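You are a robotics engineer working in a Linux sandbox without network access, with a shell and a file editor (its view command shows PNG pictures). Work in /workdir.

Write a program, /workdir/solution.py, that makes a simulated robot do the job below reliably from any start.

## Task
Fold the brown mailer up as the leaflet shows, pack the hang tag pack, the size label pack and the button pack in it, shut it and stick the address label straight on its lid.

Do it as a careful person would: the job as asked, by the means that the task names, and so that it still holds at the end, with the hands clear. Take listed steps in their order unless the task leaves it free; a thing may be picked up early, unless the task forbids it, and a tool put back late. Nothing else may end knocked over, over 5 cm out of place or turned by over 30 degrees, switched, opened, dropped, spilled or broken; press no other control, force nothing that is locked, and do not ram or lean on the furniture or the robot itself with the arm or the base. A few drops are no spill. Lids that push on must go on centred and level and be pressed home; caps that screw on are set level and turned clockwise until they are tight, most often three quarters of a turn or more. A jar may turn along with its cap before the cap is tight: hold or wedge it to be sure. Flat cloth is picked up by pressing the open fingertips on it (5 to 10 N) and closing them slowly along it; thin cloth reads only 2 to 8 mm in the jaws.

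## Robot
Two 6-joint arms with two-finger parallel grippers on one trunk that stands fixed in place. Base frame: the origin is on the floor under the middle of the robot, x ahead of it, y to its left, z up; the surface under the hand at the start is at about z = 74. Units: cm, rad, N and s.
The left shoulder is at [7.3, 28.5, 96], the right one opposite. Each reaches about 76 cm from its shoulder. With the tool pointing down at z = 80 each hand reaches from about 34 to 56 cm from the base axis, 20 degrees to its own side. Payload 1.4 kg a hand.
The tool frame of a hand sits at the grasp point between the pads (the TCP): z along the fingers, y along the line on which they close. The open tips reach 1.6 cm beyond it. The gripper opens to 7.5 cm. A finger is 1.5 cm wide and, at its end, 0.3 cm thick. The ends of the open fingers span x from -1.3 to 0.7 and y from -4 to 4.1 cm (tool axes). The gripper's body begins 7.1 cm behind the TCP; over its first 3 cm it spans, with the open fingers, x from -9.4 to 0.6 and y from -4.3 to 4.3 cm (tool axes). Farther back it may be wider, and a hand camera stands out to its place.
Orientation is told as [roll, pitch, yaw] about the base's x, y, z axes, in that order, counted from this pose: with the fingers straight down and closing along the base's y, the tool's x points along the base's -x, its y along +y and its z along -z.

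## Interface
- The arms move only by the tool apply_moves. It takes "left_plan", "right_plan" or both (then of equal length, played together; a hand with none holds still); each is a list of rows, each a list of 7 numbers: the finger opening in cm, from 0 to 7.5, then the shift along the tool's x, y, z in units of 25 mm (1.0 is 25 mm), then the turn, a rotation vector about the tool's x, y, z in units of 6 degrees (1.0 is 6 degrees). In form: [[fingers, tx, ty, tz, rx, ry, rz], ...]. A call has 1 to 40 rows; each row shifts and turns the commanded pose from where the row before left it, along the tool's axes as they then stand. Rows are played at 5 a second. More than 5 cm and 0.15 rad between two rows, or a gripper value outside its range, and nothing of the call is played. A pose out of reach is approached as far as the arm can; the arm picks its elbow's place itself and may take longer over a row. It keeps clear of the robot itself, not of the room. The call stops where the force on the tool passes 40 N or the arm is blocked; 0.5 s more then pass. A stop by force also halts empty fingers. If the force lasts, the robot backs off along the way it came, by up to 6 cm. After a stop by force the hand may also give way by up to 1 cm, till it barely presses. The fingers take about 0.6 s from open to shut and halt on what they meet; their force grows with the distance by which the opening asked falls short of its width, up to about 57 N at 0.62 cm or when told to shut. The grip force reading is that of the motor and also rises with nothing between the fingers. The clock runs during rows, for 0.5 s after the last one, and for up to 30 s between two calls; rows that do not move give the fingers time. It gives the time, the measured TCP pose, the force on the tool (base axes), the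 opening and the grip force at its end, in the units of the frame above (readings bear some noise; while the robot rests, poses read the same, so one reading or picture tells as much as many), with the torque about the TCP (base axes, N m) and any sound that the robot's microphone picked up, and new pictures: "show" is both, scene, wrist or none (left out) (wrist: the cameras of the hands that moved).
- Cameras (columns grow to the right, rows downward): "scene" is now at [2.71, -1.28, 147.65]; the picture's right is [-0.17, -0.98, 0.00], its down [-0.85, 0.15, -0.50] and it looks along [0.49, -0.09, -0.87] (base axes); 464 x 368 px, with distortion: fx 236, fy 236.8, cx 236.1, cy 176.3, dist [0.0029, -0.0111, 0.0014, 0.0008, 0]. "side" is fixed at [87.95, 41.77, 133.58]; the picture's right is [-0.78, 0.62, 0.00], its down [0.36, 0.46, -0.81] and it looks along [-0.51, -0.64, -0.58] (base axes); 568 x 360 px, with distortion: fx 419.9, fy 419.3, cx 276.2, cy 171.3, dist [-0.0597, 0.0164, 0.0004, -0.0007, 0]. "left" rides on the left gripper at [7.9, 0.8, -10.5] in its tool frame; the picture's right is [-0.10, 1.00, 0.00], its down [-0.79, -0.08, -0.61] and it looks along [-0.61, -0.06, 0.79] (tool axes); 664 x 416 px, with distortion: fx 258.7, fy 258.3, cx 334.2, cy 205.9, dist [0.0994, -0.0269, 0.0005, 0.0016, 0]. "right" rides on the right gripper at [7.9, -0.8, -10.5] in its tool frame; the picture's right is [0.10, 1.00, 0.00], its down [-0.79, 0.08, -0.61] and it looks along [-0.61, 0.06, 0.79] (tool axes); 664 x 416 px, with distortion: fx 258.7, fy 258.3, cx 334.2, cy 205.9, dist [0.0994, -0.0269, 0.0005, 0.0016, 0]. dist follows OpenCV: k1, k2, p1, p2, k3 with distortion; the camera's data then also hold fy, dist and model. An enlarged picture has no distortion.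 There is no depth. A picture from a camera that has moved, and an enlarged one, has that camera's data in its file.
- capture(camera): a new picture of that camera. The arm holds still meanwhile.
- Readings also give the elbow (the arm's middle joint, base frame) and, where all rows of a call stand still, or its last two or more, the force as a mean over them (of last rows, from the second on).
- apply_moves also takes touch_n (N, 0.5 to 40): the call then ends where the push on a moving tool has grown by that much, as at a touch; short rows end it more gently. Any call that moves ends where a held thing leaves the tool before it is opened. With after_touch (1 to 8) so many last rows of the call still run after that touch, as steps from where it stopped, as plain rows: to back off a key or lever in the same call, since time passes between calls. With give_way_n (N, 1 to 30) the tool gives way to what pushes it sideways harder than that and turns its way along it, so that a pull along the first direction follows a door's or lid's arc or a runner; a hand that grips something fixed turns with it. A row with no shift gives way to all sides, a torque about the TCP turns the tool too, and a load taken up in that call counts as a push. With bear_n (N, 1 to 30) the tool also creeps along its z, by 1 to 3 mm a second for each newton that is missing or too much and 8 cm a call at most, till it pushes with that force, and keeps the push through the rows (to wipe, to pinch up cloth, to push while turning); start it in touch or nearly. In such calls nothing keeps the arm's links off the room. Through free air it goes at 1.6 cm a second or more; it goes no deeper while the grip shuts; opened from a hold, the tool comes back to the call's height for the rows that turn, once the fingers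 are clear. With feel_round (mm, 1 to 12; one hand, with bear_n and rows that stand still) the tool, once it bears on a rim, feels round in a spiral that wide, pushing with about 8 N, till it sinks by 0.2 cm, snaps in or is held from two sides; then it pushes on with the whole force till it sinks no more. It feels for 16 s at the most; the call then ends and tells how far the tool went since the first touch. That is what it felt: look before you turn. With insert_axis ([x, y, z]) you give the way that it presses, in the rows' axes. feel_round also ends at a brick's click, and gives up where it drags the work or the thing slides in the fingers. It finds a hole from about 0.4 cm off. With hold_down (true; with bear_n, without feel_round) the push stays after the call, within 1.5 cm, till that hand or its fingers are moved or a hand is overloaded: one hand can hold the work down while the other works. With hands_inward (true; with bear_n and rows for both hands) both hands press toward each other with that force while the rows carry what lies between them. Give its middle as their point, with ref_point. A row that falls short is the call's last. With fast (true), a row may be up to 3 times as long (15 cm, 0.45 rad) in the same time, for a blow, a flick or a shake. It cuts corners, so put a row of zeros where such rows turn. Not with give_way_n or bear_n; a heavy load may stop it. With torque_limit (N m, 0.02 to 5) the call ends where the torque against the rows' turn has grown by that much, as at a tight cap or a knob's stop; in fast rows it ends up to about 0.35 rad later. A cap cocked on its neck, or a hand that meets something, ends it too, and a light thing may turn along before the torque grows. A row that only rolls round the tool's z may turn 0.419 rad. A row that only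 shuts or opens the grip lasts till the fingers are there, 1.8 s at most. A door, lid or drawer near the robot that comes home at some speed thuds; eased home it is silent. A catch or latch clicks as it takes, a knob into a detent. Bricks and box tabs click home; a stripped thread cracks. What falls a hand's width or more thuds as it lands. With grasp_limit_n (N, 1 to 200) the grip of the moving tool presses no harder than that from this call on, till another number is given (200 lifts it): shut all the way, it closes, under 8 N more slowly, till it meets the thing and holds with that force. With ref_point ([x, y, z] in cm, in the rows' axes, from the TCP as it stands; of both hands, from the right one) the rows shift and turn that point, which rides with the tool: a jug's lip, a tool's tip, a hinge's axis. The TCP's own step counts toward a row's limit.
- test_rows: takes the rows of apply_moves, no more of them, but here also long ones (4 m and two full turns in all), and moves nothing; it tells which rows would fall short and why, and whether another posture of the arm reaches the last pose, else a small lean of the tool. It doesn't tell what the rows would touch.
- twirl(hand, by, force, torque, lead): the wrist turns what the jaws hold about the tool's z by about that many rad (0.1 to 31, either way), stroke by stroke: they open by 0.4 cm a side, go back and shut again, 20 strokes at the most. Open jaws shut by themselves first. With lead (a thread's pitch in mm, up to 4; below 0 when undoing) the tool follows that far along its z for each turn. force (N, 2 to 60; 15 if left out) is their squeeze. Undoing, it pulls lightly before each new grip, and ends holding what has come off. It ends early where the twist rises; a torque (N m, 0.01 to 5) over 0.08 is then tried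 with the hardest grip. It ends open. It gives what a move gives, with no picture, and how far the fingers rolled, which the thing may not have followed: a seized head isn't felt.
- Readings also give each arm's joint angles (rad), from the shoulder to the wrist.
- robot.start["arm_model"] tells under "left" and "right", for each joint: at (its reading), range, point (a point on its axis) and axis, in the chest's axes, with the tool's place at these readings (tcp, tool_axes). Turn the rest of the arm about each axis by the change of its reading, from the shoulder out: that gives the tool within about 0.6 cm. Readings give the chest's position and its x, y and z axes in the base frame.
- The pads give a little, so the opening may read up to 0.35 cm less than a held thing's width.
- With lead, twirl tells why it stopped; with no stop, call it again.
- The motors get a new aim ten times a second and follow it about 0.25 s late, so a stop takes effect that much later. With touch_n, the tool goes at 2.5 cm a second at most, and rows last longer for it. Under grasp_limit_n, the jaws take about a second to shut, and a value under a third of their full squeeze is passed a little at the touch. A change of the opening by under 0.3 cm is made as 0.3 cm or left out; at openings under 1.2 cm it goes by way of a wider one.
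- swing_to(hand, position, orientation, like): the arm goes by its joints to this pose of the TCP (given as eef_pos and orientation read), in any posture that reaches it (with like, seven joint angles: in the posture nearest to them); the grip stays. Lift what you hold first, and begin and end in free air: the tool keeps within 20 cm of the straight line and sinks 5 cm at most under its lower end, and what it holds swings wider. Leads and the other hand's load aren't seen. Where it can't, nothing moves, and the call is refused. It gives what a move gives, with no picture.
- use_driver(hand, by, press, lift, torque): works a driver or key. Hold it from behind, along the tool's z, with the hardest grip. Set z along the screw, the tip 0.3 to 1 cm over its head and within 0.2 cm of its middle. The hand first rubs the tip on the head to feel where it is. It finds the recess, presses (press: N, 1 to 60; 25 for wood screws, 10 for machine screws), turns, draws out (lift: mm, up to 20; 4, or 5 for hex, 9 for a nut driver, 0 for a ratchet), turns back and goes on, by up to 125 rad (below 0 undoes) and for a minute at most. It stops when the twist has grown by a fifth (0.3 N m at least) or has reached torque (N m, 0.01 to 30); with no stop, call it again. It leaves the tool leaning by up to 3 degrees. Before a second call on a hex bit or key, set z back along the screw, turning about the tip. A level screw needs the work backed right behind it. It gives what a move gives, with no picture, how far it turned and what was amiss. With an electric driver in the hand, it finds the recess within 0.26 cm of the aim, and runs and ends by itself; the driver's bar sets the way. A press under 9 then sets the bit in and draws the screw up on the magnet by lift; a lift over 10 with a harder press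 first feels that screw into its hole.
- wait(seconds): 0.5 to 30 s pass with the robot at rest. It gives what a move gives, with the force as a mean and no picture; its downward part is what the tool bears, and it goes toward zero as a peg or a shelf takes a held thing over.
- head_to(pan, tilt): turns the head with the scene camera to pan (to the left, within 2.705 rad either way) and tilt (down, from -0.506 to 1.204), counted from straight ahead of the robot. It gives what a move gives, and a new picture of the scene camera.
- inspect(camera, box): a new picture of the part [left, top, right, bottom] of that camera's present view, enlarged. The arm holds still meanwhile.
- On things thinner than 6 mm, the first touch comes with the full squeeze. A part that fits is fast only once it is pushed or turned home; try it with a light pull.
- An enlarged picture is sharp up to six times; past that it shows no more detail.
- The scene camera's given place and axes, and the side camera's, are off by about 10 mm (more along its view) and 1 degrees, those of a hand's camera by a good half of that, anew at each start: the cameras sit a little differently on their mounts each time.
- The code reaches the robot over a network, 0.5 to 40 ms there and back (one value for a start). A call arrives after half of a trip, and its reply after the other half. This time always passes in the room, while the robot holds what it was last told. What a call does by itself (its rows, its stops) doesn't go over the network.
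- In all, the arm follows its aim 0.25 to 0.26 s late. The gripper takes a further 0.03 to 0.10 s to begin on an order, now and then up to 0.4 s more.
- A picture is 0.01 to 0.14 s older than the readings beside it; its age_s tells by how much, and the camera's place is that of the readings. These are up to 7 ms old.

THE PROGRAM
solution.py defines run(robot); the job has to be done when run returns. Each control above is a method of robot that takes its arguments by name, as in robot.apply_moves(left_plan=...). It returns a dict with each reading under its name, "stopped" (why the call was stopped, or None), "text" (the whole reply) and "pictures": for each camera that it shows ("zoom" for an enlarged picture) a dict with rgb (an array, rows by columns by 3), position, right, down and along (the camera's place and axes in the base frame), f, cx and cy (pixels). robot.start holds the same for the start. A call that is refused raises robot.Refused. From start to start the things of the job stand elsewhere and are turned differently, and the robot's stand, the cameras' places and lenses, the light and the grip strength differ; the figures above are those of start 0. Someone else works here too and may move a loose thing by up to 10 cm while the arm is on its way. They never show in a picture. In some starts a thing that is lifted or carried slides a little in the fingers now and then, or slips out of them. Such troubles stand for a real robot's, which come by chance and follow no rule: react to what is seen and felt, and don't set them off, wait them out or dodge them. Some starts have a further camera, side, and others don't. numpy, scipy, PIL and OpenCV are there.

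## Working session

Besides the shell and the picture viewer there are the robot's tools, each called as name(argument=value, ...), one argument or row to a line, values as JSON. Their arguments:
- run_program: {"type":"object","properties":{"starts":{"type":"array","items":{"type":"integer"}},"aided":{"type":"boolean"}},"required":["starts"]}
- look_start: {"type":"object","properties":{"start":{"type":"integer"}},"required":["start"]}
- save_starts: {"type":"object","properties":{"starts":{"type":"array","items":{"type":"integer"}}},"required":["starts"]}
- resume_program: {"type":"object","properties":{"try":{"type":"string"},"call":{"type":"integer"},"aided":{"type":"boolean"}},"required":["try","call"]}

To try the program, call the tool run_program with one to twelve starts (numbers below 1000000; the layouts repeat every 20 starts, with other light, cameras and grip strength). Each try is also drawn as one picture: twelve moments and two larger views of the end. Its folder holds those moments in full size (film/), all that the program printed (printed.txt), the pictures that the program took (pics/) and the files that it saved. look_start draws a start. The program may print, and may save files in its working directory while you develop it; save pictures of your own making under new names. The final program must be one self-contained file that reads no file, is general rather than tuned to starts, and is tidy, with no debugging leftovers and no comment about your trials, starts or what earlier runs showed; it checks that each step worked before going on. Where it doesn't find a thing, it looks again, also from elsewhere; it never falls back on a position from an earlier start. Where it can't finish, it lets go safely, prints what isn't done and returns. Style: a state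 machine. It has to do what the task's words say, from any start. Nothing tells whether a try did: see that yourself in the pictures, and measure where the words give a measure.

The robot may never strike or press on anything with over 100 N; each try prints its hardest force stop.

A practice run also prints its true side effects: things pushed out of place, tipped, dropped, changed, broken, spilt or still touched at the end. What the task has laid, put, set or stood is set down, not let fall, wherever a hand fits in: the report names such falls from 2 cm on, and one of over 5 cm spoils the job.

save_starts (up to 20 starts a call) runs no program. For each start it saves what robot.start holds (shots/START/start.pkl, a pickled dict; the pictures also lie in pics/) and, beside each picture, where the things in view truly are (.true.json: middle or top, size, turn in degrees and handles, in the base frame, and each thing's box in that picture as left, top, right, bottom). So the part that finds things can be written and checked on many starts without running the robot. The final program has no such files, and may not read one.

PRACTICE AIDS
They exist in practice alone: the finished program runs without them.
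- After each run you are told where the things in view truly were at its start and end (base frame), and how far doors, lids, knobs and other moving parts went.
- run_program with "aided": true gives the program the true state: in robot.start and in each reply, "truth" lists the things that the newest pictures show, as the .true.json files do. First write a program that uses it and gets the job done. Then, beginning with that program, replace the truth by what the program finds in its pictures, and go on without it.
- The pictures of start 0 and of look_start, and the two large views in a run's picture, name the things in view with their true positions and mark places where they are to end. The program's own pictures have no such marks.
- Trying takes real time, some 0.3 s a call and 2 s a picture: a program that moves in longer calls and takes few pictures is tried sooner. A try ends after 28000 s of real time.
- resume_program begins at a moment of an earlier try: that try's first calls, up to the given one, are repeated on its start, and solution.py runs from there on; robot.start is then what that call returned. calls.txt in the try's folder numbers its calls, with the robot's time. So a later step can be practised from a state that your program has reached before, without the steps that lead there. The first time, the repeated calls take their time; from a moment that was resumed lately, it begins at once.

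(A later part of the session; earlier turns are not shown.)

```bash
cd /workdir && cat p5_job.py
```

```text
# ---------------------------------------------------------------- moving things

# Places on the blank for the left and the right fingertip to slide it by.
DRAG_SPOTS = [((0, 13), (0, -13)), ((16, 0), (-9, 0)), ((-9, 0), (16, 0)), ((0, -13), (0, 13))]
LABEL_PLACE = vec(0, -2.1, LID_TOP)      # as the leaflet shows it from above
LABEL_DROOP = 5                          # by how much the label hangs more steeply than the fingers that hold it


def pack_stop(centre, camera, lean, g, up=0.0):
    """The right hand across a pack, leaning about the line on which its fingers close."""
    c, s = cos_sin(lean)
    R = yawed(camera - 180) @ ahead(lean) @ down(180)
    return Stop(centre + yawed(camera) @ vec(lean / 25, 0, 0.7 * c + 0.65 * abs(s) - 0.5 + up) - 0.9 * R[:, 2], R, g)


def stack_place(level):
    """The middle of a pack in the box, with so many under it."""
    return vec(0.6, 0, CARD + (level + 0.5) * 1.7)


class Packer(Folder):
    """Slides the mailer about, and handles the packs and the label."""

    # ---- the mailer

    def way_to_place(self):
        """The blank's poses on its way to the work place, clear of what stays where it is."""
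        start, goal = vec(*self.centre[:2], wrap(self.yaw)), self.work_place()
        fixed = np.vstack([self.feeder_points(), self.leaflet, np.linspace((10, self.wall, 0), (80, self.wall, 0), 70)])

        def through(*poses):
            return np.vstack([start] + [np.linspace(a, b, int(np.abs((b - a) / (1.5, 1.5, 4)).max()) + 2)[1:] for a, b in zip((start,) + poses, poses)])

        turning_places = [goal[:2] + (dx, dy) for dx in (0, 3, 6) for dy in (-4, 0, 4)]
        ways = [through(goal)] + [through(vec(*p, start[2]), vec(*p, 0), goal) for p in turning_places]
        return min(ways, key=lambda way: sum(0.1 + max(0, 1.4 - blank_gap(pose, fixed)) ** 2 for pose in way))

    def slide_blank(self, way):
        """Slides the blank along the first part of its way under two pressed fingertips."""
        hands, obstacles = self.hands, self.obstacles()
        way = way[np.abs(way[:, 2] - way[0, 2]) < 36]
        spots = max(DRAG_SPOTS, key=lambda pair: (yawed(way[[0, -1], 2].mean())[:2, :2] @ np.subtract(*pair))[1])
        plans = {}
        for h, spot in zip(SIDE, spots):
            options = []
            for lean in (0, 15, -12, 30):
                for shift in (0, 3.5, -3.5):
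                    point = vec(*spot, CARD) + shift * (vec(1, 0, 0) if spot[0] == 0 else vec(0, 1, 0))
                    R = ahead(lean) @ down(180)
                    stops = [Stop(vec(x, y, TABLE) + yawed(yaw) @ point - R @ CORNER, R, 0, FREE, CORNER) for x, y, yaw in way]
                    options.append((min(1.5, self.room_at(h, stops[::3] + stops[-1:], obstacles)), stops))
            plans[h] = max(options, key=lambda option: option[0])[1]
        for h, (first, *_) in plans.items():
            self.travel(h, first._replace(p=first.p + 4 * UP))
        hands.move(**{h: landing(stops[0]._replace(push=-9 * UP)) for h, stops in plans.items()})
        offsets = {h: hands.pose(h)[0] - stops[0].p for h, stops in plans.items()}

        def sliding(h):
            stops = plans[h]
            headings = [unit(b.p - a.p + 1e-9) for a, b in zip(stops, stops[1:])]
            return [stop._replace(p=stop.p + offsets[h], push=6 * (0.8 * heading - UP)) for stop, heading in zip(stops, headings[:1] + headings)]

        hands.move(step=1, **{h: sliding(h) for h in SIDE})
        ends = {h: sliding(h)[-1] for h in SIDE}
        hands.move(**{h: [end._replace(p=end.p + (end.p - hands.pose(h)[0]) * (1, 1, 0))] * 2 for h, end in ends.items()})
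        hands.move(**{h: [Stop(hands.pose(h)[0] + up * UP, ends[h].R) for up in (0, 5)] for h in SIDE})
        self.centre, self.yaw = vec(*way[-1, :2], TABLE), way[-1, 2]

    def carry_box(self):
        """Takes the box by its finished side walls and slides it to the work place."""
        hands = self.hands
        for h in SIDE:
            self.pinch_wall(h, 0)
        holds = {h: (self.local(hands.goal(h)[0]), yawed(-self.yaw) @ hands.goal(h)[1]) for h in SIDE}
        *place, self.yaw = self.work_place()
        self.centre = vec(*place, TABLE)
        hands.move(step=1, turn=3, **{h: [self.at(p, R, 0, FREE)] * 2 for h, (p, R) in holds.items()})
        for h in SIDE:
            self.let_go(h)

    # ---- the packs

    def grasp(self, name, centre, yaw, leans=(0, 10, -12, 20, 30, -25, 40, 50), skews=(0, 18, -18)):
        """The camera side and the least lean with which the right hand can take a pack there."""
        obstacles = self.obstacles(but=name)
        for lean, skew, camera in product(leans, skews, (yaw, yaw + 180)):
            g = PACKS[name].size[1] + (3 if skew else 2)
            if self.room_at("right", [pack_stop(centre, camera + skew, lean, g, up) for up in (0, 6)], obstacles, True) > 0.3:
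                return camera + skew, lean

    @staticmethod
    def in_way(name, place, way, spare=0.0):
        """Whether a pack would be touched by the sliding blank, or be too near it at the end for the fingers."""
        points = block(*place, PACKS[name].size, 1.5)
        return blank_gap(way[-1], points) < 2.4 + spare or any(blank_gap(pose, points) < 1 + spare for pose in way)

    def free_spot(self, name, lean, way):
        """A place beside the blank's way where a pack can be put down with this lean and taken again upright."""
        size, others, (_, _, z) = PACKS[name].size, cKDTree(self.pack_points(but=name)), self.packs[name][0]
        spots = [(vec(x, y, z), yaw) for x in np.arange(max(25, self.table_front + 5.5), 57, 1.0)
                 for y in np.arange(max(-40, self.wall + 6), -18, 1.0) for yaw in (180, 225, 135, 270)]
        corners = vec((28, -34), (54, -34), (54, -22))
        for place in sorted(spots, key=lambda spot: np.linalg.norm(spot[0][:2] - corners, axis=1).min() + 3 * (spot[1] != 180)):
            room = block(*place, size + (0, 3, 0), 1.5)
            if room[:, 1].min() < self.wall + 1 or others.query(room)[0].min() < 1 or self.in_way(name, place, way, 0.8):
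                continue
            if (put := self.grasp(name, *place, [lean], [0])) and self.grasp(name, *place, (0, 10)):
                return place[0], put[0]

    def take_pack(self, name, camera, lean):
        """Looks again from above the pack, and lifts it if it is still there."""
        hands, (centre, yaw) = self.hands, self.packs[name]
        g = PACKS[name].size[1] + (3 if abs(wrap(camera - yaw, 180)) > 5 else 2)
        self.travel("right", pack_stop(centre, camera, lean, g, 6))
        seen = fit_pack(self.hand_view("right"), name, centre, yaw)
        if seen is None or np.linalg.norm(seen[0] - centre) > 2:
            raise Trouble(f"the {name} is not where it was")
        centre, camera = seen[0], camera + wrap(seen[1] - yaw, 180)
        self.move("right", [pack_stop(centre, camera, lean, g, up) for up in (2.5, 0)])
        hands.rest("right", 0, rows=3, options=dict(grasp_limit_n=15))
        self.held["right"] = name, pack_stop(centre, camera, lean, 0)
        del self.packs[name]
        self.check_held(name)
        self.move("right", pack_stop(centre, camera, lean, 0, 4))
        self.check_held(name)

    def check_held(self, name):
        if abs(self.hands.width("right") - PACKS[name].size[1]) > 0.7:
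            del self.held["right"]
            raise Trouble(f"the {name} is not in the fingers")

    def put_pack(self, name, stop_at):
        """Sets the held pack down; stop_at gives the hand's stop at a height over its place."""
        hands = self.hands
        self.move("right", [stop_at(1.5), stop_at(0.5), stop_at(0), stop_at(0)._replace(push=-3 * UP)])
        self.check_held(name)
        del self.held["right"]
        hands.rest("right", PACKS[name].size[1] + 0.8, options=dict(grasp_limit_n=200))
        self.move("right", [stop_at(0.3)._replace(g=None), stop_at(3)._replace(g=None)])

    def put_pack_back(self):
        """Sets the held pack down where it was taken."""
        name, stop = self.held["right"]
        self.check_held(name)
        self.travel("right", stop._replace(p=stop.p + 4 * UP), load=3.5)
        self.put_pack(name, lambda up: stop._replace(p=stop.p + up * UP))

    def shift_pack(self, name, way):
        """Brings a pack towards where it is out of the way and easy to reach; false if there is no such place."""
        found = self.grasp(name, *self.packs[name])
        spot = found and self.free_spot(name, found[1], way)
        if not spot:
            return not self.grasp(name, *self.packs[name], (0, 10, -12, 20)) and self.draw_pack_in(name)
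        if np.linalg.norm(spot[0] - self.packs[name][0]) < 1.2 and abs(wrap(spot[1] - found[0], 180)) < 10:
            return False
        self.take_pack(name, *found)
        self.travel("right", pack_stop(*spot, found[1], 0, 4), load=3.5)
        self.put_pack(name, lambda up: pack_stop(*spot, found[1], 0, up))
        self.packs[name] = spot
        return True

    def draw_pack_in(self, name):
        """Hooks the fingertips behind a pack that cannot be grasped and draws it into the open; false if there is no room."""
        (centre, yaw), obstacles, options = self.packs[name], self.obstacles(but=name), []
        off = centre - vec(42, -26, 0)
        for turn, lean, camera in product((0, 30, -30, 70, -70), (45, 25, 60, 0), (180, 270, 90, 0)):
            axes = yawed(np.degrees(np.arctan2(off[1], off[0])) + turn)
            behind = ((block(centre, yaw, PACKS[name].size) - centre) @ axes[:, 0]).max() + 1.5 + lean / 50
            R, g = axes @ ahead(lean) @ down(camera), 0 if camera % 180 else 3
            stops = [Stop(vec(*centre[:2], TABLE + up) + (behind - back) * axes[:, 0] - R @ TIP, R, g)
                     for back, up in ((1, 6), (0, 2.5), (0, 1), (5, 1), (9.5, 1), (8.5, 1.3), (9.5, 6))]
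            swept = np.vstack([block(centre - back * axes[:, 0], yaw, PACKS[name].size, 1.5) for back in (3, 7)])
            room = min(self.room_at("right", stops[::2], obstacles), obstacles.query(swept)[0].min(), swept[:, 1].min() - self.wall)
            options.append((min(room, 1) - abs(turn) / 100 - 0.2 * (g == 0), stops))
        room, stops = max(options, key=lambda option: option[0])
        if room > -1:
            self.travel("right", stops[0])
            self.move("right", stops[1:], step=1.2)
        return room > -1

    def pack(self, name, camera, lean, level):
        """Lays a pack in the middle of the box, on top of those that are there."""
        def over(up, u=0.0, v=0.0, forward=9):
            stop = pack_stop(stack_place(level) + (u, v, 0.2 + up), 270, lean, 0)
            return self.at(stop.p + 0.9 * stop.R[:, 2], ahead(forward) @ stop.R, 0, vec(0, 0, 0.9))

        high = 8.5 - 1.7 * level
        self.take_pack(name, camera, lean)
        self.travel("right", over(high, -1.6, -19, 15), load=3.5)
        self.check_held(name)
        self.move("right", over(high, -0.9, 0, 15))
        self.put_pack(name, over)
        self.move("right", [over(*x)._replace(g=None) for x in ((high, -1.1, 0, 15), (high + 1, -3.6, -6, 15))])

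    def in_box(self, view, name, level):
        """Whether a pack is seen lying on top of the others, clear of where the lid's flaps go."""
        place = self.world(stack_place(level))
        for shift, turn in product(((0, 0, 0), (0, 2.5, 0), (0, -2.5, 0), (2, 0, 0), (-2, 0, 0)), (90, 60, 120)):
            if found := fit_pack(view, name, place + shift, self.yaw + turn):
                return (abs(self.local(block(*found, PACKS[name].size))) < (5.9, 8.2, LID_TOP)).all()
        return False

    # ---- the label

    def take_label(self):
        """Pinches the label's free end and peels it off the feeder."""
        def pinching(along, up, g, lean):
            centre, heading = self.label
            R = yawed(heading) @ ahead(lean) @ down(90)
            return Stop(centre + yawed(heading) @ vec(along - LABEL_GRIP, 0, up) - R @ TIP, R, g)

        lean = next((a for a in (60, 55, 50) if all(self.hands.reaches("left", pinching(-4, up, 0, a)) for up in (0, 6))), 45)
        self.travel("left", pinching(-3, 7, 2.6, lean - 15))
        seen = fit_label(self.hand_view("left"), *self.label)
        if seen is None or np.linalg.norm(seen[0] - self.label[0]) > 2:
            raise Trouble("the label is not where it was")
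        self.label = seen
        self.move("left", [pinching(*x, 2.6, lean) for x in ((-4, 3), (-4, 0.6), (-2.5, 0.2), (0, 0.2), (0, 0.2))])
        self.move("left", [pinching(0, 0.4, 1.3, lean)] + [pinching(0, 0.7, 0, lean)] * 3)
        self.held["left"] = "label", pinching(0, 0.7, 0, lean)
        self.move("left", [pinching(*x, 0, lean) for x in ((0, 1.5), (0.3, 3), (0.3, 4.5), (-1, 7))], step=1)

    def label_in_fingers(self, axes):
        """Looks with the right hand's camera at the label that hangs over the lid; gives its shift and turn if it is seen."""
        for point, inward in (((6, -4, 16), 3), ((6, -8, 15), 12)):
            self.travel("right", self.at(LABEL_PLACE + point, tool("right", 8, inward, 80), 7.5))
            if (seen := fit_hanging_label(self.hand_view("right"), self.world(self.where("left")), axes)) is not None:
                return seen

    def stick_label(self):
        """Lays the held label on the lid, far end first; the right hand holds it down while the left one lets go."""
        def laying(u, up, g=0.0):
            return self.at(LABEL_PLACE + (u, 0, up) + shift, turn @ ahead(lean) @ down(90), g)

        def sloping(angle, up=0.0):
            c, s = cos_sin(angle)
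            return laying(4.05 - 6.8 * c, 6.8 * s + up)

        shift, turn = np.zeros(3), np.eye(3)
        for lean in (60, 57, 54, 51, 48):
            if self.hands.leeway("left", laying(-5.8, 2)) > 0.5:
                break
        slope = 90 - lean + LABEL_DROOP
        hanging = ahead(-slope)
        self.travel("left", sloping(slope, 2.6), load=6)
        seen = self.label_in_fingers(yawed(self.yaw) @ hanging)
        if seen is None:
            self.travel("right", PARKED["right"])
            self.travel("left", LOOKOUT["left"]._replace(g=0), load=6)
            if self.spot(search_label, fit_label):
                del self.held["left"]
                raise Trouble("the label is still on the feeder")
            self.travel("left", sloping(slope, 2.6), load=6)
        else:
            across, twist = seen
            turn = hanging @ yawed(-twist) @ hanging.T
            shift = LABEL_GRIP * hanging[:, 0] - turn @ hanging @ vec(LABEL_GRIP, across, 0)
        self.move("left", [sloping(slope, 0.5)] * 2 + [sloping(angle) for angle in np.linspace(slope - 3, 7, 4)], step=1)
        holding = [self.at(LABEL_PLACE + (1.5, v, up), tool("right", 5, 35, 90), 0, CORNER, -n * UP) for v, up, n in ((-3, 5, 0), (0, 1, 0), (0, 0, 0), (0, 0, 6))]
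        self.travel("right", holding[0])
        self.move("right", holding[1:])
        del self.held["left"]
        self.move("left", [laying(-2.5, 1.1, 1.3)] * 3)
        self.move("left", [laying(*x, 1.3) for x in ((-3.5, 1.2), (-5, 1.4), (-5.8, 2), (-5.8, 6))], step=1)
        self.lift_off("right", 4)
        self.travel("left", LOOKOUT["left"])

    def rub_label(self):
        """Presses the label down all along its length."""
        def touching(u, up, n=0):
            return self.at(LABEL_PLACE + (u, 0, up), ahead(10) @ down(180), 3.6, CORNER, -n * UP)

        self.travel("right", touching(3, 4))
        self.move("right", [touching(u, *x) for u in (3.2, 1.6, 0, -1.6, -3.2) for x in ((1,), (0,), (0, 8), (0, 8), (0,), (1,))])
        self.lift_off("right", 5)

    def label_on_lid(self, view):
        """The label's distance from its place on the lid and its turn, if it is seen there."""
        place = self.world(LABEL_PLACE)
        for shift in ((0, 0, 0), (0, 2, 0), (0, -2, 0), (2, 0, 0), (-2, 0, 0)):
            if found := fit_label(view, place + shift, self.yaw):
                return np.linalg.norm((found[0] - place)[:2]), wrap(found[1] - self.yaw)


# ---------------------------------------------------------------- the job

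class State(Enum):
    SURVEY = "finding the things"
    CALIBRATE = "calibrating the hands"
    PLACE = "putting the blank in its place"
    INNER_WALLS = "creasing the inner walls"
    BACK_EARS = "folding the back ears"
    FRONT_WALL = "raising the front wall"
    FRONT_EARS = "folding the front ears"
    OUTER_WALLS = "creasing the outer walls"
    SIDE_WALLS = "locking the side walls"
    PACKS = "packing the packs"
    WINGS = "folding the lid's wings"
    LID = "shutting the lid"
    LABEL = "sticking the label on"
    RUB = "pressing the label down"
    DONE = "done"


class GiveUp(Exception):
    """A step has been tried too often."""


class Job(Packer):
    """The state machine. A state's method checks what was last seen, acts once if need be, and returns the next state."""
    BOTH = ("right", "left")

    def __init__(self, robot):
        super().__init__(robot)
        self.state, self.tries, self.calibrated, self.packed = State.SURVEY, Counter(), set(), []

    def run(self):
        try:
            while self.state is not State.DONE:
                try:
                    self.state = getattr(self, "do_" + self.state.name.lower())()
                except (Trouble, self.robot.Refused) as trouble:
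                    print(f"While {self.state.value}: {trouble}")
                    self.recover()
        except GiveUp as reason:
            states = list(State)
            print(f"Gave up {reason}. Not done:", "; ".join(state.value for state in states[states.index(self.state):-1]))
        self.holding.clear()
        self.free_hands()

    def may_try(self, what, times):
        self.tries[what] += 1
        return self.tries[what] <= times

    def insist(self, what, times):
        if not self.may_try(what, times):
            raise GiveUp(what)

    def free_hands(self):
        """Takes the hands off the work, the one that pressed it down last. A held pack is set down; a label or a wall is kept."""
        hands = self.hands
        for h in (hands.moved_last, OTHER[hands.moved_last]):
            try:
                if h in self.holding:
                    self.move(h, self.holding[h])
                    continue
                if h == "right" and h in self.held:
                    self.lift_off(h, 3)
                    self.put_pack_back()
                if h in self.held:
                    self.travel(h, LOOKOUT[h]._replace(g=0), load=6)
                    continue
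                if hands.pose(h)[0][2] < TABLE + 16 or hands.opening[h] < 7.5:
                    self.let_go(h, 6)
                self.travel(h, LOOKOUT[h])
            except (Trouble, self.robot.Refused) as trouble:
                print(f"While freeing the {h} hand: {trouble}")

    def recover(self):
        """Frees the hands and looks at everything afresh."""
        while True:
            self.insist("recovering", 15)
            self.free_hands()
            try:
                if len(self.calibrated) == 2:
                    self.look(*self.loose_creases())
                    if not self.holding and not self.held:
                        self.find_packs([name for name in PACKS if name not in self.packed])
                return
            except (Trouble, self.robot.Refused) as trouble:
                print(f"While looking again: {trouble}")

    def moved_to_place(self, slack):
        """Takes one step towards having the blank at the work place with no pack in the way, if that is needed."""
        way = self.way_to_place()
        if blocking := [name for name, place in self.packs.items() if self.in_way(name, place, way)]:
            self.insist("moving packs out of the way", 12)
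            if not any(self.shift_pack(name, way) for name in sorted(self.packs, key=lambda name: name not in blocking)):
                raise Trouble(f"there is no free place for the {blocking[0]}")
            self.find_packs(PACKS)
        elif self.off_place() > slack and self.may_try(f"sliding the blank while {self.state.value}", 10):
            self.slide_blank(way)
            self.look()
        else:
            return False
        return True

    # ---- the states

    def do_survey(self):
        self.insist("looking for the things", 3)
        self.centre = vec(35, 0, TABLE)
        self.park()
        if self.find_blank(with_head=True) < 0.6:
            raise Trouble("the flat mailer is not clearly seen")
        self.find_bounds()
        return State.CALIBRATE

    def do_calibrate(self):
        for h in self.BOTH:
            if h not in self.calibrated:
                self.insist("calibrating the hands", 6)
                centre, yaw, share = self.centre, self.yaw, self.calibrate_hand(h)
                self.find_blank()
                if share > 0.7 and np.linalg.norm(self.centre - centre) < 0.3 and abs(wrap(self.yaw - yaw)) < 1:
                    self.calibrated.add(h)
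                return State.CALIBRATE
        self.find_label()
        self.find_packs(PACKS)
        return State.PLACE

    def do_place(self):
        return State.PLACE if self.moved_to_place(1) else State.INNER_WALLS

    def do_inner_walls(self):
        if self.moved_to_place(2.5):
            return State.INNER_WALLS
        for h in self.BOTH:
            if self.folds[h + " top"] + self.folds[h + " inner"] < 29:
                self.insist(f"creasing the {h} inner wall", 12)
                self.crease_inner_wall(h)
                self.look(h + " inner")
                return State.INNER_WALLS
        return State.BACK_EARS

    def do_back_ears(self):
        if self.moved_to_place(2.5):
            return State.BACK_EARS
        for side in self.BOTH:
            name = side + " back ear"
            if self.folds[name] < 82 and self.may_try(name, 10):
                self.fold_back_ear(side)
                self.look(name)
                return State.BACK_EARS
        return State.FRONT_WALL

    def do_front_wall(self):
        if self.moved_to_place(2.5):
            return State.FRONT_WALL
        if self.folds["front"] < 58:
            self.insist("raising the front wall", 12)
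            self.raise_front()
        elif self.folds["front"] < 76 and self.may_try("setting the front wall", 3):
            self.set_front()
        else:
            return State.FRONT_EARS
        self.look("front")
        return State.FRONT_WALL

    def do_front_ears(self):
        for h in self.BOTH:
            name = h + " front ear"
            if self.folds[name] < 78:
                self.insist("folding the " + name, 4)
                self.fold_front_ear(h)
                self.look(name)
                return State.FRONT_EARS
        return State.FRONT_EARS if self.moved_to_place(2) else State.OUTER_WALLS

    def do_outer_walls(self):
        for h in self.BOTH:
            if self.folds[h + " outer"] < 30:
                self.insist(f"creasing the {h} outer wall", 4)
                self.crease_outer_wall(h)
                self.look(h + " outer", h + " inner")
                return State.OUTER_WALLS
        return State.SIDE_WALLS

    def do_side_walls(self):
        h = next((h for h in self.BOTH if not self.locked(h)), None)
        for holder in [holder for holder in self.holding if self.locked(OTHER[holder])]:
            self.let_go(holder)
        if h is None:
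            self.look()
            return State.PACKS
        if OTHER[h] not in self.holding:
            self.insist("holding the box", 5)
            self.pinch_wall(OTHER[h]) if self.locked(OTHER[h]) else self.hold_back_up()
            self.look("back")
        elif self.folds["back"] < 70:
            self.let_go(OTHER[h])
            self.look("back")
        elif (abs(self.off_hold()) > (1.3, 1.3, 4)).any() and self.may_try("shifting the held box", 8):
            self.shift_hold(OTHER[h])
            self.look()
        else:
            self.insist(f"locking the {h} wall", 6)
            self.roll_wall(h)
            self.look(h + " outer", h + " top", h + " inner")
        return State.SIDE_WALLS

    def do_packs(self):
        if self.off_place() > 2.5 and self.may_try("moving the box", 3):
            self.carry_box()
            self.look()
            return State.PACKS
        waiting = [name for name in PACKS if name not in self.packed]
        if not waiting:
            return State.WINGS
        name, level = waiting[0], len(self.packed)
        self.insist("packing the " + name, 6)
        self.find_packs(waiting)
        if name in self.packs and np.linalg.norm(self.local(self.packs[name][0])[:2]) > 9:
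            found = self.grasp(name, *self.packs[name], (0, 10, -12, 20))
            if not found:
                self.shift_pack(name, self.way_to_place()[-1:])
                return State.PACKS
            self.pack(name, *found, level)
        if self.in_box(self.look(), name, level):
            self.packed.append(name)
            self.packs.pop(name, None)
        return State.PACKS

    def do_wings(self):
        least = min(self.folds[h + " wing"] for h in SIDE)
        if least < 45:
            self.insist("creasing the wings", 3)
            self.crease_wings()
        elif least < 84 and self.may_try("flattening the wings", 3):
            self.flatten_wings()
        else:
            return State.LID
        self.look("left wing", "right wing", "lid")
        return State.WINGS

    def do_lid(self):
        if self.tucked() and (self.folds["lid"] > 87 or not self.may_try("pressing the lid home", 2)):
            return State.LABEL
        if self.tucked():
            self.shut_lid()
        elif self.folds["lid"] > 16:
            self.insist("raising the lid again", 6)
            self.raise_lid()
        elif min(self.folds[h + " wing"] for h in SIDE) < 75 and self.may_try("going back to the wings", 1):
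            return State.WINGS
        elif self.off_place() > 3.5 and self.may_try("moving the box", 5):
            self.carry_box()
        elif self.folds["tuck"] < 22:
            self.insist("creasing the tuck flap", 5)
            self.crease_tuck()
        else:
            self.insist("shutting the lid", 5)
            self.shut_lid()
        self.look("lid", "tuck")
        return State.LID

    def do_label(self):
        self.insist("sticking the label on", 4)
        if "left" not in self.held:
            if self.tries["sticking the label on"] > 1 and self.label_on_lid(self.look()):
                return State.RUB
            self.find_label()
            self.take_label()
        self.stick_label()
        return State.RUB

    def do_rub(self):
        self.insist("pressing the label down", 3)
        self.rub_label()
        seen = self.label_on_lid(self.look("lid"))
        if seen is None:
            raise Trouble("the label is not seen on the lid")
        print(f"The label lies {seen[0]:.1f} cm from its place, turned by {seen[1]:.0f} degrees; the lid is at {self.folds['lid']:.0f} degrees.")
        return State.DONE if self.folds["lid"] > 86 else State.RUB


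def run(robot):
    Job(robot).run()
```

```bash
cd /workdir && cat b.sh dev.py aid.py x.py xfull.py ed.py sl.sh lg2.py
```

```text
#!/bin/bash
# b.sh exp.py [RUN call]...
cd /workdir; cat p1_core.py p2_see.py p2b_track.py p3_bench.py p4_fold.py p5_job.py dev.py aid.py $1 > solution.py; shift
echo "CKPT=[]" >> solution.py
while [ -n "$1" ]; do d=$(ls -d runs/$1* | tail -1); read n st c < <(grep "^$2 " $d/ck.txt | tail -1); echo "CKPT+=['$c']" >> solution.py; echo "try $(basename $d) call $n $st"; shift 2; done
python3 -m py_compile solution.py


# ---------------------------------------------------------------- DEV ONLY
import sys, pickle, base64, zlib, time, traceback
np.set_printoptions(precision=2, suppress=True, linewidth=200)
LOG = open('log.txt', 'w', buffering=1)
def log(*a): LOG.write(' '.join(map(str, a)) + '\n')
def short(n): return ''.join(w[0] for w in n.split()) if ' ' in n else n
def keyof(n): return n.replace('brown mailer ', '').replace(' wall top', ' top').replace(' wall', '').replace(' flap', '').replace('lid wing', 'wing')
def packed_view(v): return dict(png=cv2.imencode('.png', v.rgb)[1], p=v.p, R=v.R, focal=v.focal, middle=v.middle, lens=v.lens, white=v.white)
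class Counting:
    def __init__(s, r): s._r = r; s.n = 0; s.start = r.start; s.Refused = r.Refused; s.truth = {}; s.t = 0
    def __getattr__(s, k):
        f = getattr(s._r, k)
        def g(**kw):
            if k == 'apply_moves' and globals().get('TESTROWS', 1):
                P = {a: b for a, b in kw.items() if a.endswith('_plan')}
                if max(np.abs(np.array(b)[:, 1:]).max() for b in P.values()) > 0.02:
                    t = s._r.test_rows(**P)['text']; s.n += 1
                    if 'short' in t: log('   SHORT', s.n, sys._getframe(3).f_code.co_name, sys._getframe(4).f_code.co_name, re.sub(r'row (\d+)(, \d+)*', r'r\1', t).replace('\n', ' ')[:150])
            s.n += 1; r = f(**kw); s.t = r.get('time_s', s.t)
            if r.get('stopped'): log('   STOP', s.n, r['stopped'][:260])
            if r.get('pictures'): s.truth.update({t['name']: t for t in r.get('truth', [])})
            for l in r.get('text', '').split('\n'):
                if any(w in l.lower() for w in ('sound', 'heard', 'click', 'thud', 'microph')): log('   SOUND', s.n, l[:90])
            return r
        return g
class Dev(Job):
    def __init__(s, robot):
        ck = globals().get('CKPT'); robot = Counting(robot); s.gauge = None; s.saved = 0
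        if not ck or robot.start['time_s'] < 1: Job.__init__(s, robot); return
        d = min((pickle.loads(zlib.decompress(base64.b64decode(c))) for c in ck), key=lambda d: abs(d['hands']['last']['time_s'] - robot.start['time_s']) + abs(vec(*d['hands']['last']['right_eef_pos']) - robot.start['right_eef_pos']).sum())
        s.holding = {}; s.__dict__.update(d['job']); s.robot = robot; robot.n = d['n']; s.state = State[s.state]; s.held = {h: (n, Stop(*x)) for h, (n, x) in s.held.items()}; s.holding = {h: Stop(*x) for h, x in s.holding.items()}
        log('RESUME', d['n'], d['hands']['last']['time_s'], robot.start['time_s'])
        s.hands = object.__new__(Hands); s.hands.__dict__.update(d['hands']); s.hands.robot = robot; s.hands.arm = {}
        for h in SIDE: a = s.hands.arm[h] = object.__new__(Arm); a.__dict__.update(d['arm'][h])
    def ck(s):
        H = {k: v for k, v in s.hands.__dict__.items() if k not in ('robot', 'arm')}; H['last'] = {k: v for k, v in H['last'].items() if k not in ('pictures', 'truth')}
        J = {k: v for k, v in s.__dict__.items() if k not in ('robot', 'hands')}; J['state'] = s.state.name; J['holding'] = {h: tuple(x) for h, x in s.holding.items()}; J['held'] = {h: (n, tuple(x)) for h, (n, x) in s.held.items()}
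        d = dict(job=J, hands=H, arm={h: a.__dict__ for h, a in s.hands.arm.items()}, n=s.robot.n)
        open('ck.txt', 'a').write(f"{s.robot.n} {s.state.name} " + base64.b64encode(zlib.compress(pickle.dumps(d))).decode() + '\n')
    def save(s, tag, views, **more):
        s.saved += 1
        pickle.dump(dict(tag=tag, n=s.robot.n, views=[packed_view(v) for v in views], truth=dict(s.robot.truth), gauge=s.gauge, **more), open(f'd{s.robot.n:04d}_{tag}.pkl', 'wb'))
    def st(s, tag, *hs, part=TIP):
        for h in hs or SIDE:
            p, R = s.hands.pose(h); c, Rc = s.hands.goal(h); B = yawed(s.yaw)
            log('  ', s.robot.n, tag, h[0], 'tip', s.where(h, part), 'e', (p + R @ part - c - Rc @ part) @ B, 'er %.0f' % np.degrees(np.linalg.norm(rotvec(R @ Rc.T))), 'f', (s.hands.force(h) @ B).round(1), 'read', (vec(*s.hands.last[h + '_contact_force']) @ B).round(0), 'g', s.hands.width(h))
    def zoom(s, cam='side', p=(0, 0, 5), rad=14):
        if cam not in s.robot.start['pictures'] and cam == 'side' and not globals().get('CKPT'): cam = 'scene'
        v = View(s.robot.capture(camera=cam)['pictures'][cam], vec(0, 0)); P = s.world(p); x, y = v.pixels(P); r = v.focal[0] * rad / np.linalg.norm(P - v.p); rx = r * v.size[0] / v.size[1]
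        s.robot.inspect(camera=cam, box=[int(max(0, x - rx)), int(max(0, y - r)), int(min(v.size[0], x + rx)), int(min(v.size[1], y + r))])
    def set_gauge(s):
        t = s.robot.truth['brown mailer']; s.gauge = vec(*t['centre'][:2], 74), s.centre.copy(), wrap(s.yaw - t['yaw'] - 90)
    def gauged(s, p, yaw):
        t0, c0, dy = s.gauge
        return c0 + yawed(dy) @ (vec(*p) - t0), wrap(yaw + 90 + dy)
BOUNDS={(36.6,-10.0):(24,75,-56),(36.6,4.3):(18,75,-46),(25.5,-2.3):(15,63,-44),(34.1,-11.2):(17,68,-48),(38.0,-3.7):(25.5,77,-44),(33.2,3.2):(19,70,-43),(42.5,4.9):(25,77,-44),(44.1,2.3):(26.5,81,-43),(39.3,2.0):(24,77,-44),(39.2,0.7):(21,74,-42),(38.8,2.1):(29.5,77,-44),(51.0,-2.3):(25,78,-43),(43.3,2.2):(20,74,-45),(26.7,4.0):(15,66,-44),(41.5,-3.3):(29.5,85,-44),(31.3,-1.1):(17,68,-45),(38.9,0.1):(24.5,70,-45),(25.3,1.1):(15,68,-44),(33.7,3.9):(21,71,-45),(34.7,-0.9):(21,71,-45)}
def fmt(folds, keys=None): return ' '.join(f"{short(k)}={v:.0f}" for k, v in folds.items() if (abs(v) > 1.5 if keys is None else k in keys))
def logged(cls, names):
    for n in names:
        def w(s, *a, _f=getattr(cls, n), _n=n, **k):
            log(f'- {s.robot.n} {_n}', *[x for x in a if isinstance(x, (str, int, float))]); return _f(s, *a, **k)
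        setattr(cls, n, w)
def stepped(cls):
    for st in list(State)[:-1]:
        def w(s, _f=getattr(cls, 'do_' + st.name.lower())):
            s.ck(); return _f(s)
        setattr(cls, 'do_' + st.name.lower(), w)
class Logged(Dev): pass
logged(Logged, 'fold_back_ear raise_front crease_inner_wall set_front fold_front_ear crease_outer_wall hold_back_up roll_wall crease_wings flatten_wings crease_tuck shut_lid raise_lid shift_hold slide_blank carry_box take_pack shift_pack draw_pack_in pack take_label stick_label rub_label recover pinch_wall'.split())
stepped(Logged)
def true_state(s):
    T = s.robot.truth; t = T.get('brown mailer')
    folds = {keyof(k): v['now'] for k, v in T.items() if 'now' in v and keyof(k) in PANELS}
    if t: c, y = s.gauged(t['centre'], t['yaw']); return vec(*c[:2], TABLE), y, folds, t['tilt']
    return None, None, folds, None
class Aided(Logged):
    def find_bounds(s):
        s.save('over', [s.overview()], centre=s.centre, yaw=s.yaw); s.set_gauge(); s.robot.inspect(camera='scene', box=[150, 20, 330, 140])
        f, l, w = BOUNDS[min(BOUNDS, key=lambda k: np.linalg.norm(s.gauge[0][:2] - k))]; d = s.gauge[1] - s.gauge[0]
        s.table_front, s.wall, s.leaflet = f, w, np.linspace((l, -25, 0), (l, 25, 0), 40); log('gauge', s.gauge, 'bounds', f, l, w)
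    def calibrate_hand(s, h):
        r = Job.calibrate_hand(s, h); log('cal', h, '%.2f' % r, np.degrees(s.hands.arm[h].errors[:6]).round(1)); return r
    def true_pack(s, n):
        t = s.robot.truth.get(n); return t and s.gauged(t['centre'], t['yaw'] - 90)
    def true_label(s):
        t = s.robot.truth.get('address label'); return t and s.gauged(t['centre'], t['yaw'])
    def find_packs(s, names):
        s.park(); s.robot.truth.clear(); o = s.overview(); first = not getattr(s, 'had_packs', 0); s.had_packs = 1
        if any(n not in s.robot.truth for n in names):
            s.travel('right', Stop(vec(27, -28, TABLE + 24), down(180), 7.5)); s.save('hsearch', [s.hand_view('right')])
        for n in names:
            s.packs.pop(n, None); p = s.true_pack(n); log('   pack', n, p)
            if p:
                s.packs[n] = p
                if first: s.save('pack', [s.close_up(o, block(*p, (14, 14, 2)))], name=n)
    def find_label(s):
        s.park(); o = s.overview(); s.label = s.true_label(); log('   label', s.label)
        s.save('label', [s.close_up(o, block(*s.label, (14, 14, 2))), o])
    def look(s, *changed):
        s.robot.truth.clear(); before = s.centre, s.yaw, dict(s.folds)
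        for h in SIDE: s.travel(h, LOOKOUT[h])
        frames = panel_frames(s.folds)
        points = [s.world(frames[name][0] @ vec(u, v, 0) + frames[name][1]) for name, (*_, outline) in PANELS.items() for u, v in outline]
        views = [s.close_up(s.overview(), points, 10)] + [s.hand_view(h) for h in SIDE]
        c, y, folds, tilt = true_state(s)
        if c is None or any(k not in folds for k in changed if k in PANELS and k != 'base'):
            try: s.robot.capture(camera='side'); c, y, folds, tilt = true_state(s)
            except s.robot.Refused: pass
        s.save('look', views, centre=before[0], yaw=before[1], folds=before[2], changed=changed, packs=dict(s.packs), packed=list(s.packed), label=s.label, state=s.state.name)
        if c is not None: s.centre, s.yaw = c, y
        s.folds.update(folds)
        log(f'  LOOK {s.robot.n} t={s.robot.t:.0f}', c if c is None else c[:2].round(1), '%.0f' % s.yaw, f'TILT {tilt}' if tilt else '', '| pred', fmt(before[2], changed[:4]), '|', fmt(folds), '| hidden', ' '.join(short(k) for k in PANELS if k not in folds and k != 'base'))
def aided_run(robot, cls=None):
    s = (cls or Aided)(robot); G = globals()
    def fit_pack(view, n, c, y): s.save('hpack', [view], name=n, guess=(c, y)); return s.true_pack(n)
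    def fit_label(view, c, y): s.save('hlabel', [view], guess=(c, y)); return s.true_label()
    def fit_hanging_label(view, expected, axes): s.save('hang', [view], expected=expected, axes=axes); log('   hang', expected, s.true_label()); return 0, 0, 0
    G.update(fit_pack=fit_pack, fit_label=fit_label, fit_hanging_label=fit_hanging_label, print=lambda *a: log('PRINT', *a))
    try: s.run()
    except Exception: log(traceback.format_exc())
    t = s.robot.truth.get('address label'); m = s.robot.truth.get('brown mailer')
    if t and m: log('label in box frame', (vec(*t['centre']) - vec(*m['centre'][:2], 74)) @ yawed(m['yaw'] + 90), wrap(t['yaw'] - m['yaw']), t['tilt'])
    log('END', s.state.name, s.robot.n, s.robot.t)
def tr(s, tag, keys, h=None, cams=('side', 'scene'), hs=()):
    """log the truth of some creases, taking as few pictures as needed"""
    s.robot.truth.clear()
    for c in ([h] if h else []) + list(cams):
        try: s.robot.capture(camera=c)
        except s.robot.Refused: continue
        c_, y, folds, tilt = true_state(s)
        if all(k in folds for k in keys): break
    log('  TR', s.robot.n, tag, ' '.join(f"{short(k)}={folds[k]:.1f}" if k in folds else short(k) + '=?' for k in keys), '' if c_ is None else f'box {c_[:2].round(1)} {y:.0f} {tilt}',
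        *[f"| {x[0]} g={s.hands.width(x):.2f} gf={s.hands.last[x + '_grasp_force']:.0f} tip={s.where(x).round(2)} f={(s.hands.force(x) @ yawed(s.yaw)).round(0)} read={(vec(*s.hands.last[x + '_contact_force']) @ yawed(s.yaw)).round(0)}" for x in hs or ([h] if h else [])])
    return folds
Dev.tr = tr
class Checked(Logged):
    def find_bounds(s):
        Job.find_bounds(s); s.set_gauge(); s.robot.inspect(camera='scene', box=[150, 20, 330, 140])
        log('gauge', s.gauge, 'bounds', s.table_front, s.wall, s.leaflet[:, 0].min(), BOUNDS[min(BOUNDS, key=lambda k: np.linalg.norm(s.gauge[0][:2] - k))])
    calibrate_hand = Aided.calibrate_hand; true_pack = Aided.true_pack; true_label = Aided.true_label
    def find_packs(s, names):
        Job.find_packs(s, names); o = []
        for n in names:
            p, t = s.packs.get(n), s.true_pack(n)
            o.append(short(n) + (' MISSING' if p is None else f' {p[0][:2].round(0)} {p[1]:.0f}') + ('' if p is not None and t is not None and np.linalg.norm(p[0] - t[0]) < .6 else f' TRUE {t}'))
        log('   packs', *o)
    def find_label(s):
        Job.find_label(s); log('   label', s.label, s.true_label())
    def look(s, *changed):
        s.robot.truth.clear(); before = s.centre, s.yaw, dict(s.folds); G = globals(); real = G['track_mailer']; got = []
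        def spy(views, guesses, ch): r = real(views, guesses, ch); got.append((views, guesses, r)); return r
        G['track_mailer'] = spy
        try: return Job.look(s, *changed)
        finally:
            G['track_mailer'] = real
            if got:
                s.save('look', got[0][0], centre=before[0], yaw=before[1], folds=before[2], guesses=got[0][1], changed=changed, packs=dict(s.packs), packed=list(s.packed), label=s.label, state=s.state.name)
                c, y, folds, tilt = true_state(s); bad = [f'{short(k)}={s.folds[k]:.0f}/{v:.0f}' for k, v in folds.items() if abs(s.folds[k] - v) > 6]
                if c is not None and (np.linalg.norm(c - s.centre) > .45 or abs(wrap(y - s.yaw)) > 1.5): bad.append(f'{c[:2].round(1)} {y:.0f}')
                log(f'  LOOK {s.robot.n} t={s.robot.t:.0f}', s.centre[:2].round(1), '%.0f' % s.yaw, f'TILT {tilt}' if tilt else '', '| pred', fmt(before[2], changed[:4]), '|', fmt({**s.folds, **folds}), '| share', *['%.2f' % g[2][1] for g in got], *(['WRONG'] + bad if bad else []))
TRACE = dict(shut_lid=['lid', 'tuck', 'back'], steer=['lid', 'tuck'], raise_lid=['lid', 'tuck'])
def traced_move(s, h, stops, **how):
    r = Job.move(s, h, stops, **how); who = sys._getframe(1).f_code.co_name
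    if who in TRACE: s.tr(who, TRACE[who], cams=('side', 'scene', 'right', 'left'), hs=(h,))
    return r
def seat(s, h):
    n = s.robot.n; r = Job.seat_tabs(s, h); log('   seat', h, r, 'calls', s.robot.n - n); return r
Checked.move = traced_move; Checked.seat_tabs = seat
def checked_run(robot, cls=None):
    s = (cls or Checked)(robot); G = globals(); real = dict(G)
    def fit_hanging_label(view, expected, axes):
        s.save('hang', [view], expected=expected, axes=axes); r = real['fit_hanging_label'](view, expected, axes); t = s.true_label(); log('   hang', r, 'true', t and ((t[0] - expected) @ axes, wrap(t[1] - s.yaw))); return r
    G.update(fit_hanging_label=fit_hanging_label, print=lambda *a: log('PRINT', *a))
    try: s.run()
    except Exception: log(traceback.format_exc())
    t = s.robot.truth.get('address label'); m = s.robot.truth.get('brown mailer')
    if t and m: log('label in box frame', (vec(*t['centre']) - vec(*m['centre'][:2], 74)) @ yawed(m['yaw'] + 90), wrap(t['yaw'] - m['yaw']), t['tilt'])
    log('END', s.state.name, s.robot.n, s.robot.t)
TESTROWS = 0
K = ['front', 'back', 'right front ear', 'right back ear', 'right outer', 'right top', 'right inner']
TRACE.update(roll_wall=K, press=K)
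class X(Checked):
    def move(s, h, stops, **how):
        who = sys._getframe(1).f_code.co_name
        if who == 'roll_wall' and h == 'right' and len(stops) == 5 and s.tries['locking the right wall'] == 1:
            for st in stops: r = Job.move(s, h, st, **how); s.tr('roll', K, cams=('side', 'scene', 'right'), hs=(h,))
            return r
        r = Job.move(s, h, stops, **how)
        if who in TRACE and (h == 'right' or who not in ('roll_wall', 'press')):
            s.tr(who, TRACE[who], cams=('side', 'scene', 'right', 'left'), hs=(h,))
        return r
def run(robot): checked_run(robot, X)
TESTROWS = 0
def run(robot): checked_run(robot)
def sub(f,a,b,n=1):
    s=open(f).read(); assert s.count(a)>=1,(f,a); open(f,'w').write(s.replace(a,b) if n==0 else s.replace(a,b,n))
def between(f,a,b,new):
    s=open(f).read(); i=s.index(a); j=s.index(b,i) if b else len(s); open(f,'w').write(s[:i]+new+s[j:])
#!/bin/bash
# compact TR log
for d in runs/$1*; do echo == $d; sed -e ':a;N;$!ba;s/\n *tab/ tab/g' $d/log.txt | sed -e 's/box \[[^]]*\] //; s/  */ /g; s/; the commanded pose is now the measured one//' | cut -c1-${2:-190} | tail -n ${3:-60}; done
import sys,subprocess,re
# compact: collapse stroke series, drop repeats
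out=subprocess.run(['python3','lg.py']+sys.argv[1:],capture_output=True,text=True).stdout.split('\n'); last=None; seen=set()
for l in out:
    m=re.match(r' (\d+) (crease_inner_wall \w+|fold_back_ear \w+|raise_front) => +(\[.*?\] \S+) .*?\((\w+)=\d+\)(.*)',l)
    if m:
        v=re.search(m[4]+r'=(-?\d+)',m[5]); t=(v[1] if v else '.')+(' '+m[5][m[5].index('WRONG'):] if 'WRONG' in m[5] else '')
        print((' '+t) if last==m[4] else f'{"" if last else chr(10)} | {m[1]} {m[4]} {m[3]}: {t}',end=''); last=m[4]; continue
    if l.startswith('====='): seen=set()
    k=re.sub(r'\d\.\d\d','',l)
    if k in seen or not l: continue
    seen.add(k); print('\n'+l.replace('; the commanded pose is now the measured one','').replace('stopped in ','')[:190],end=''); last=None
print()
```

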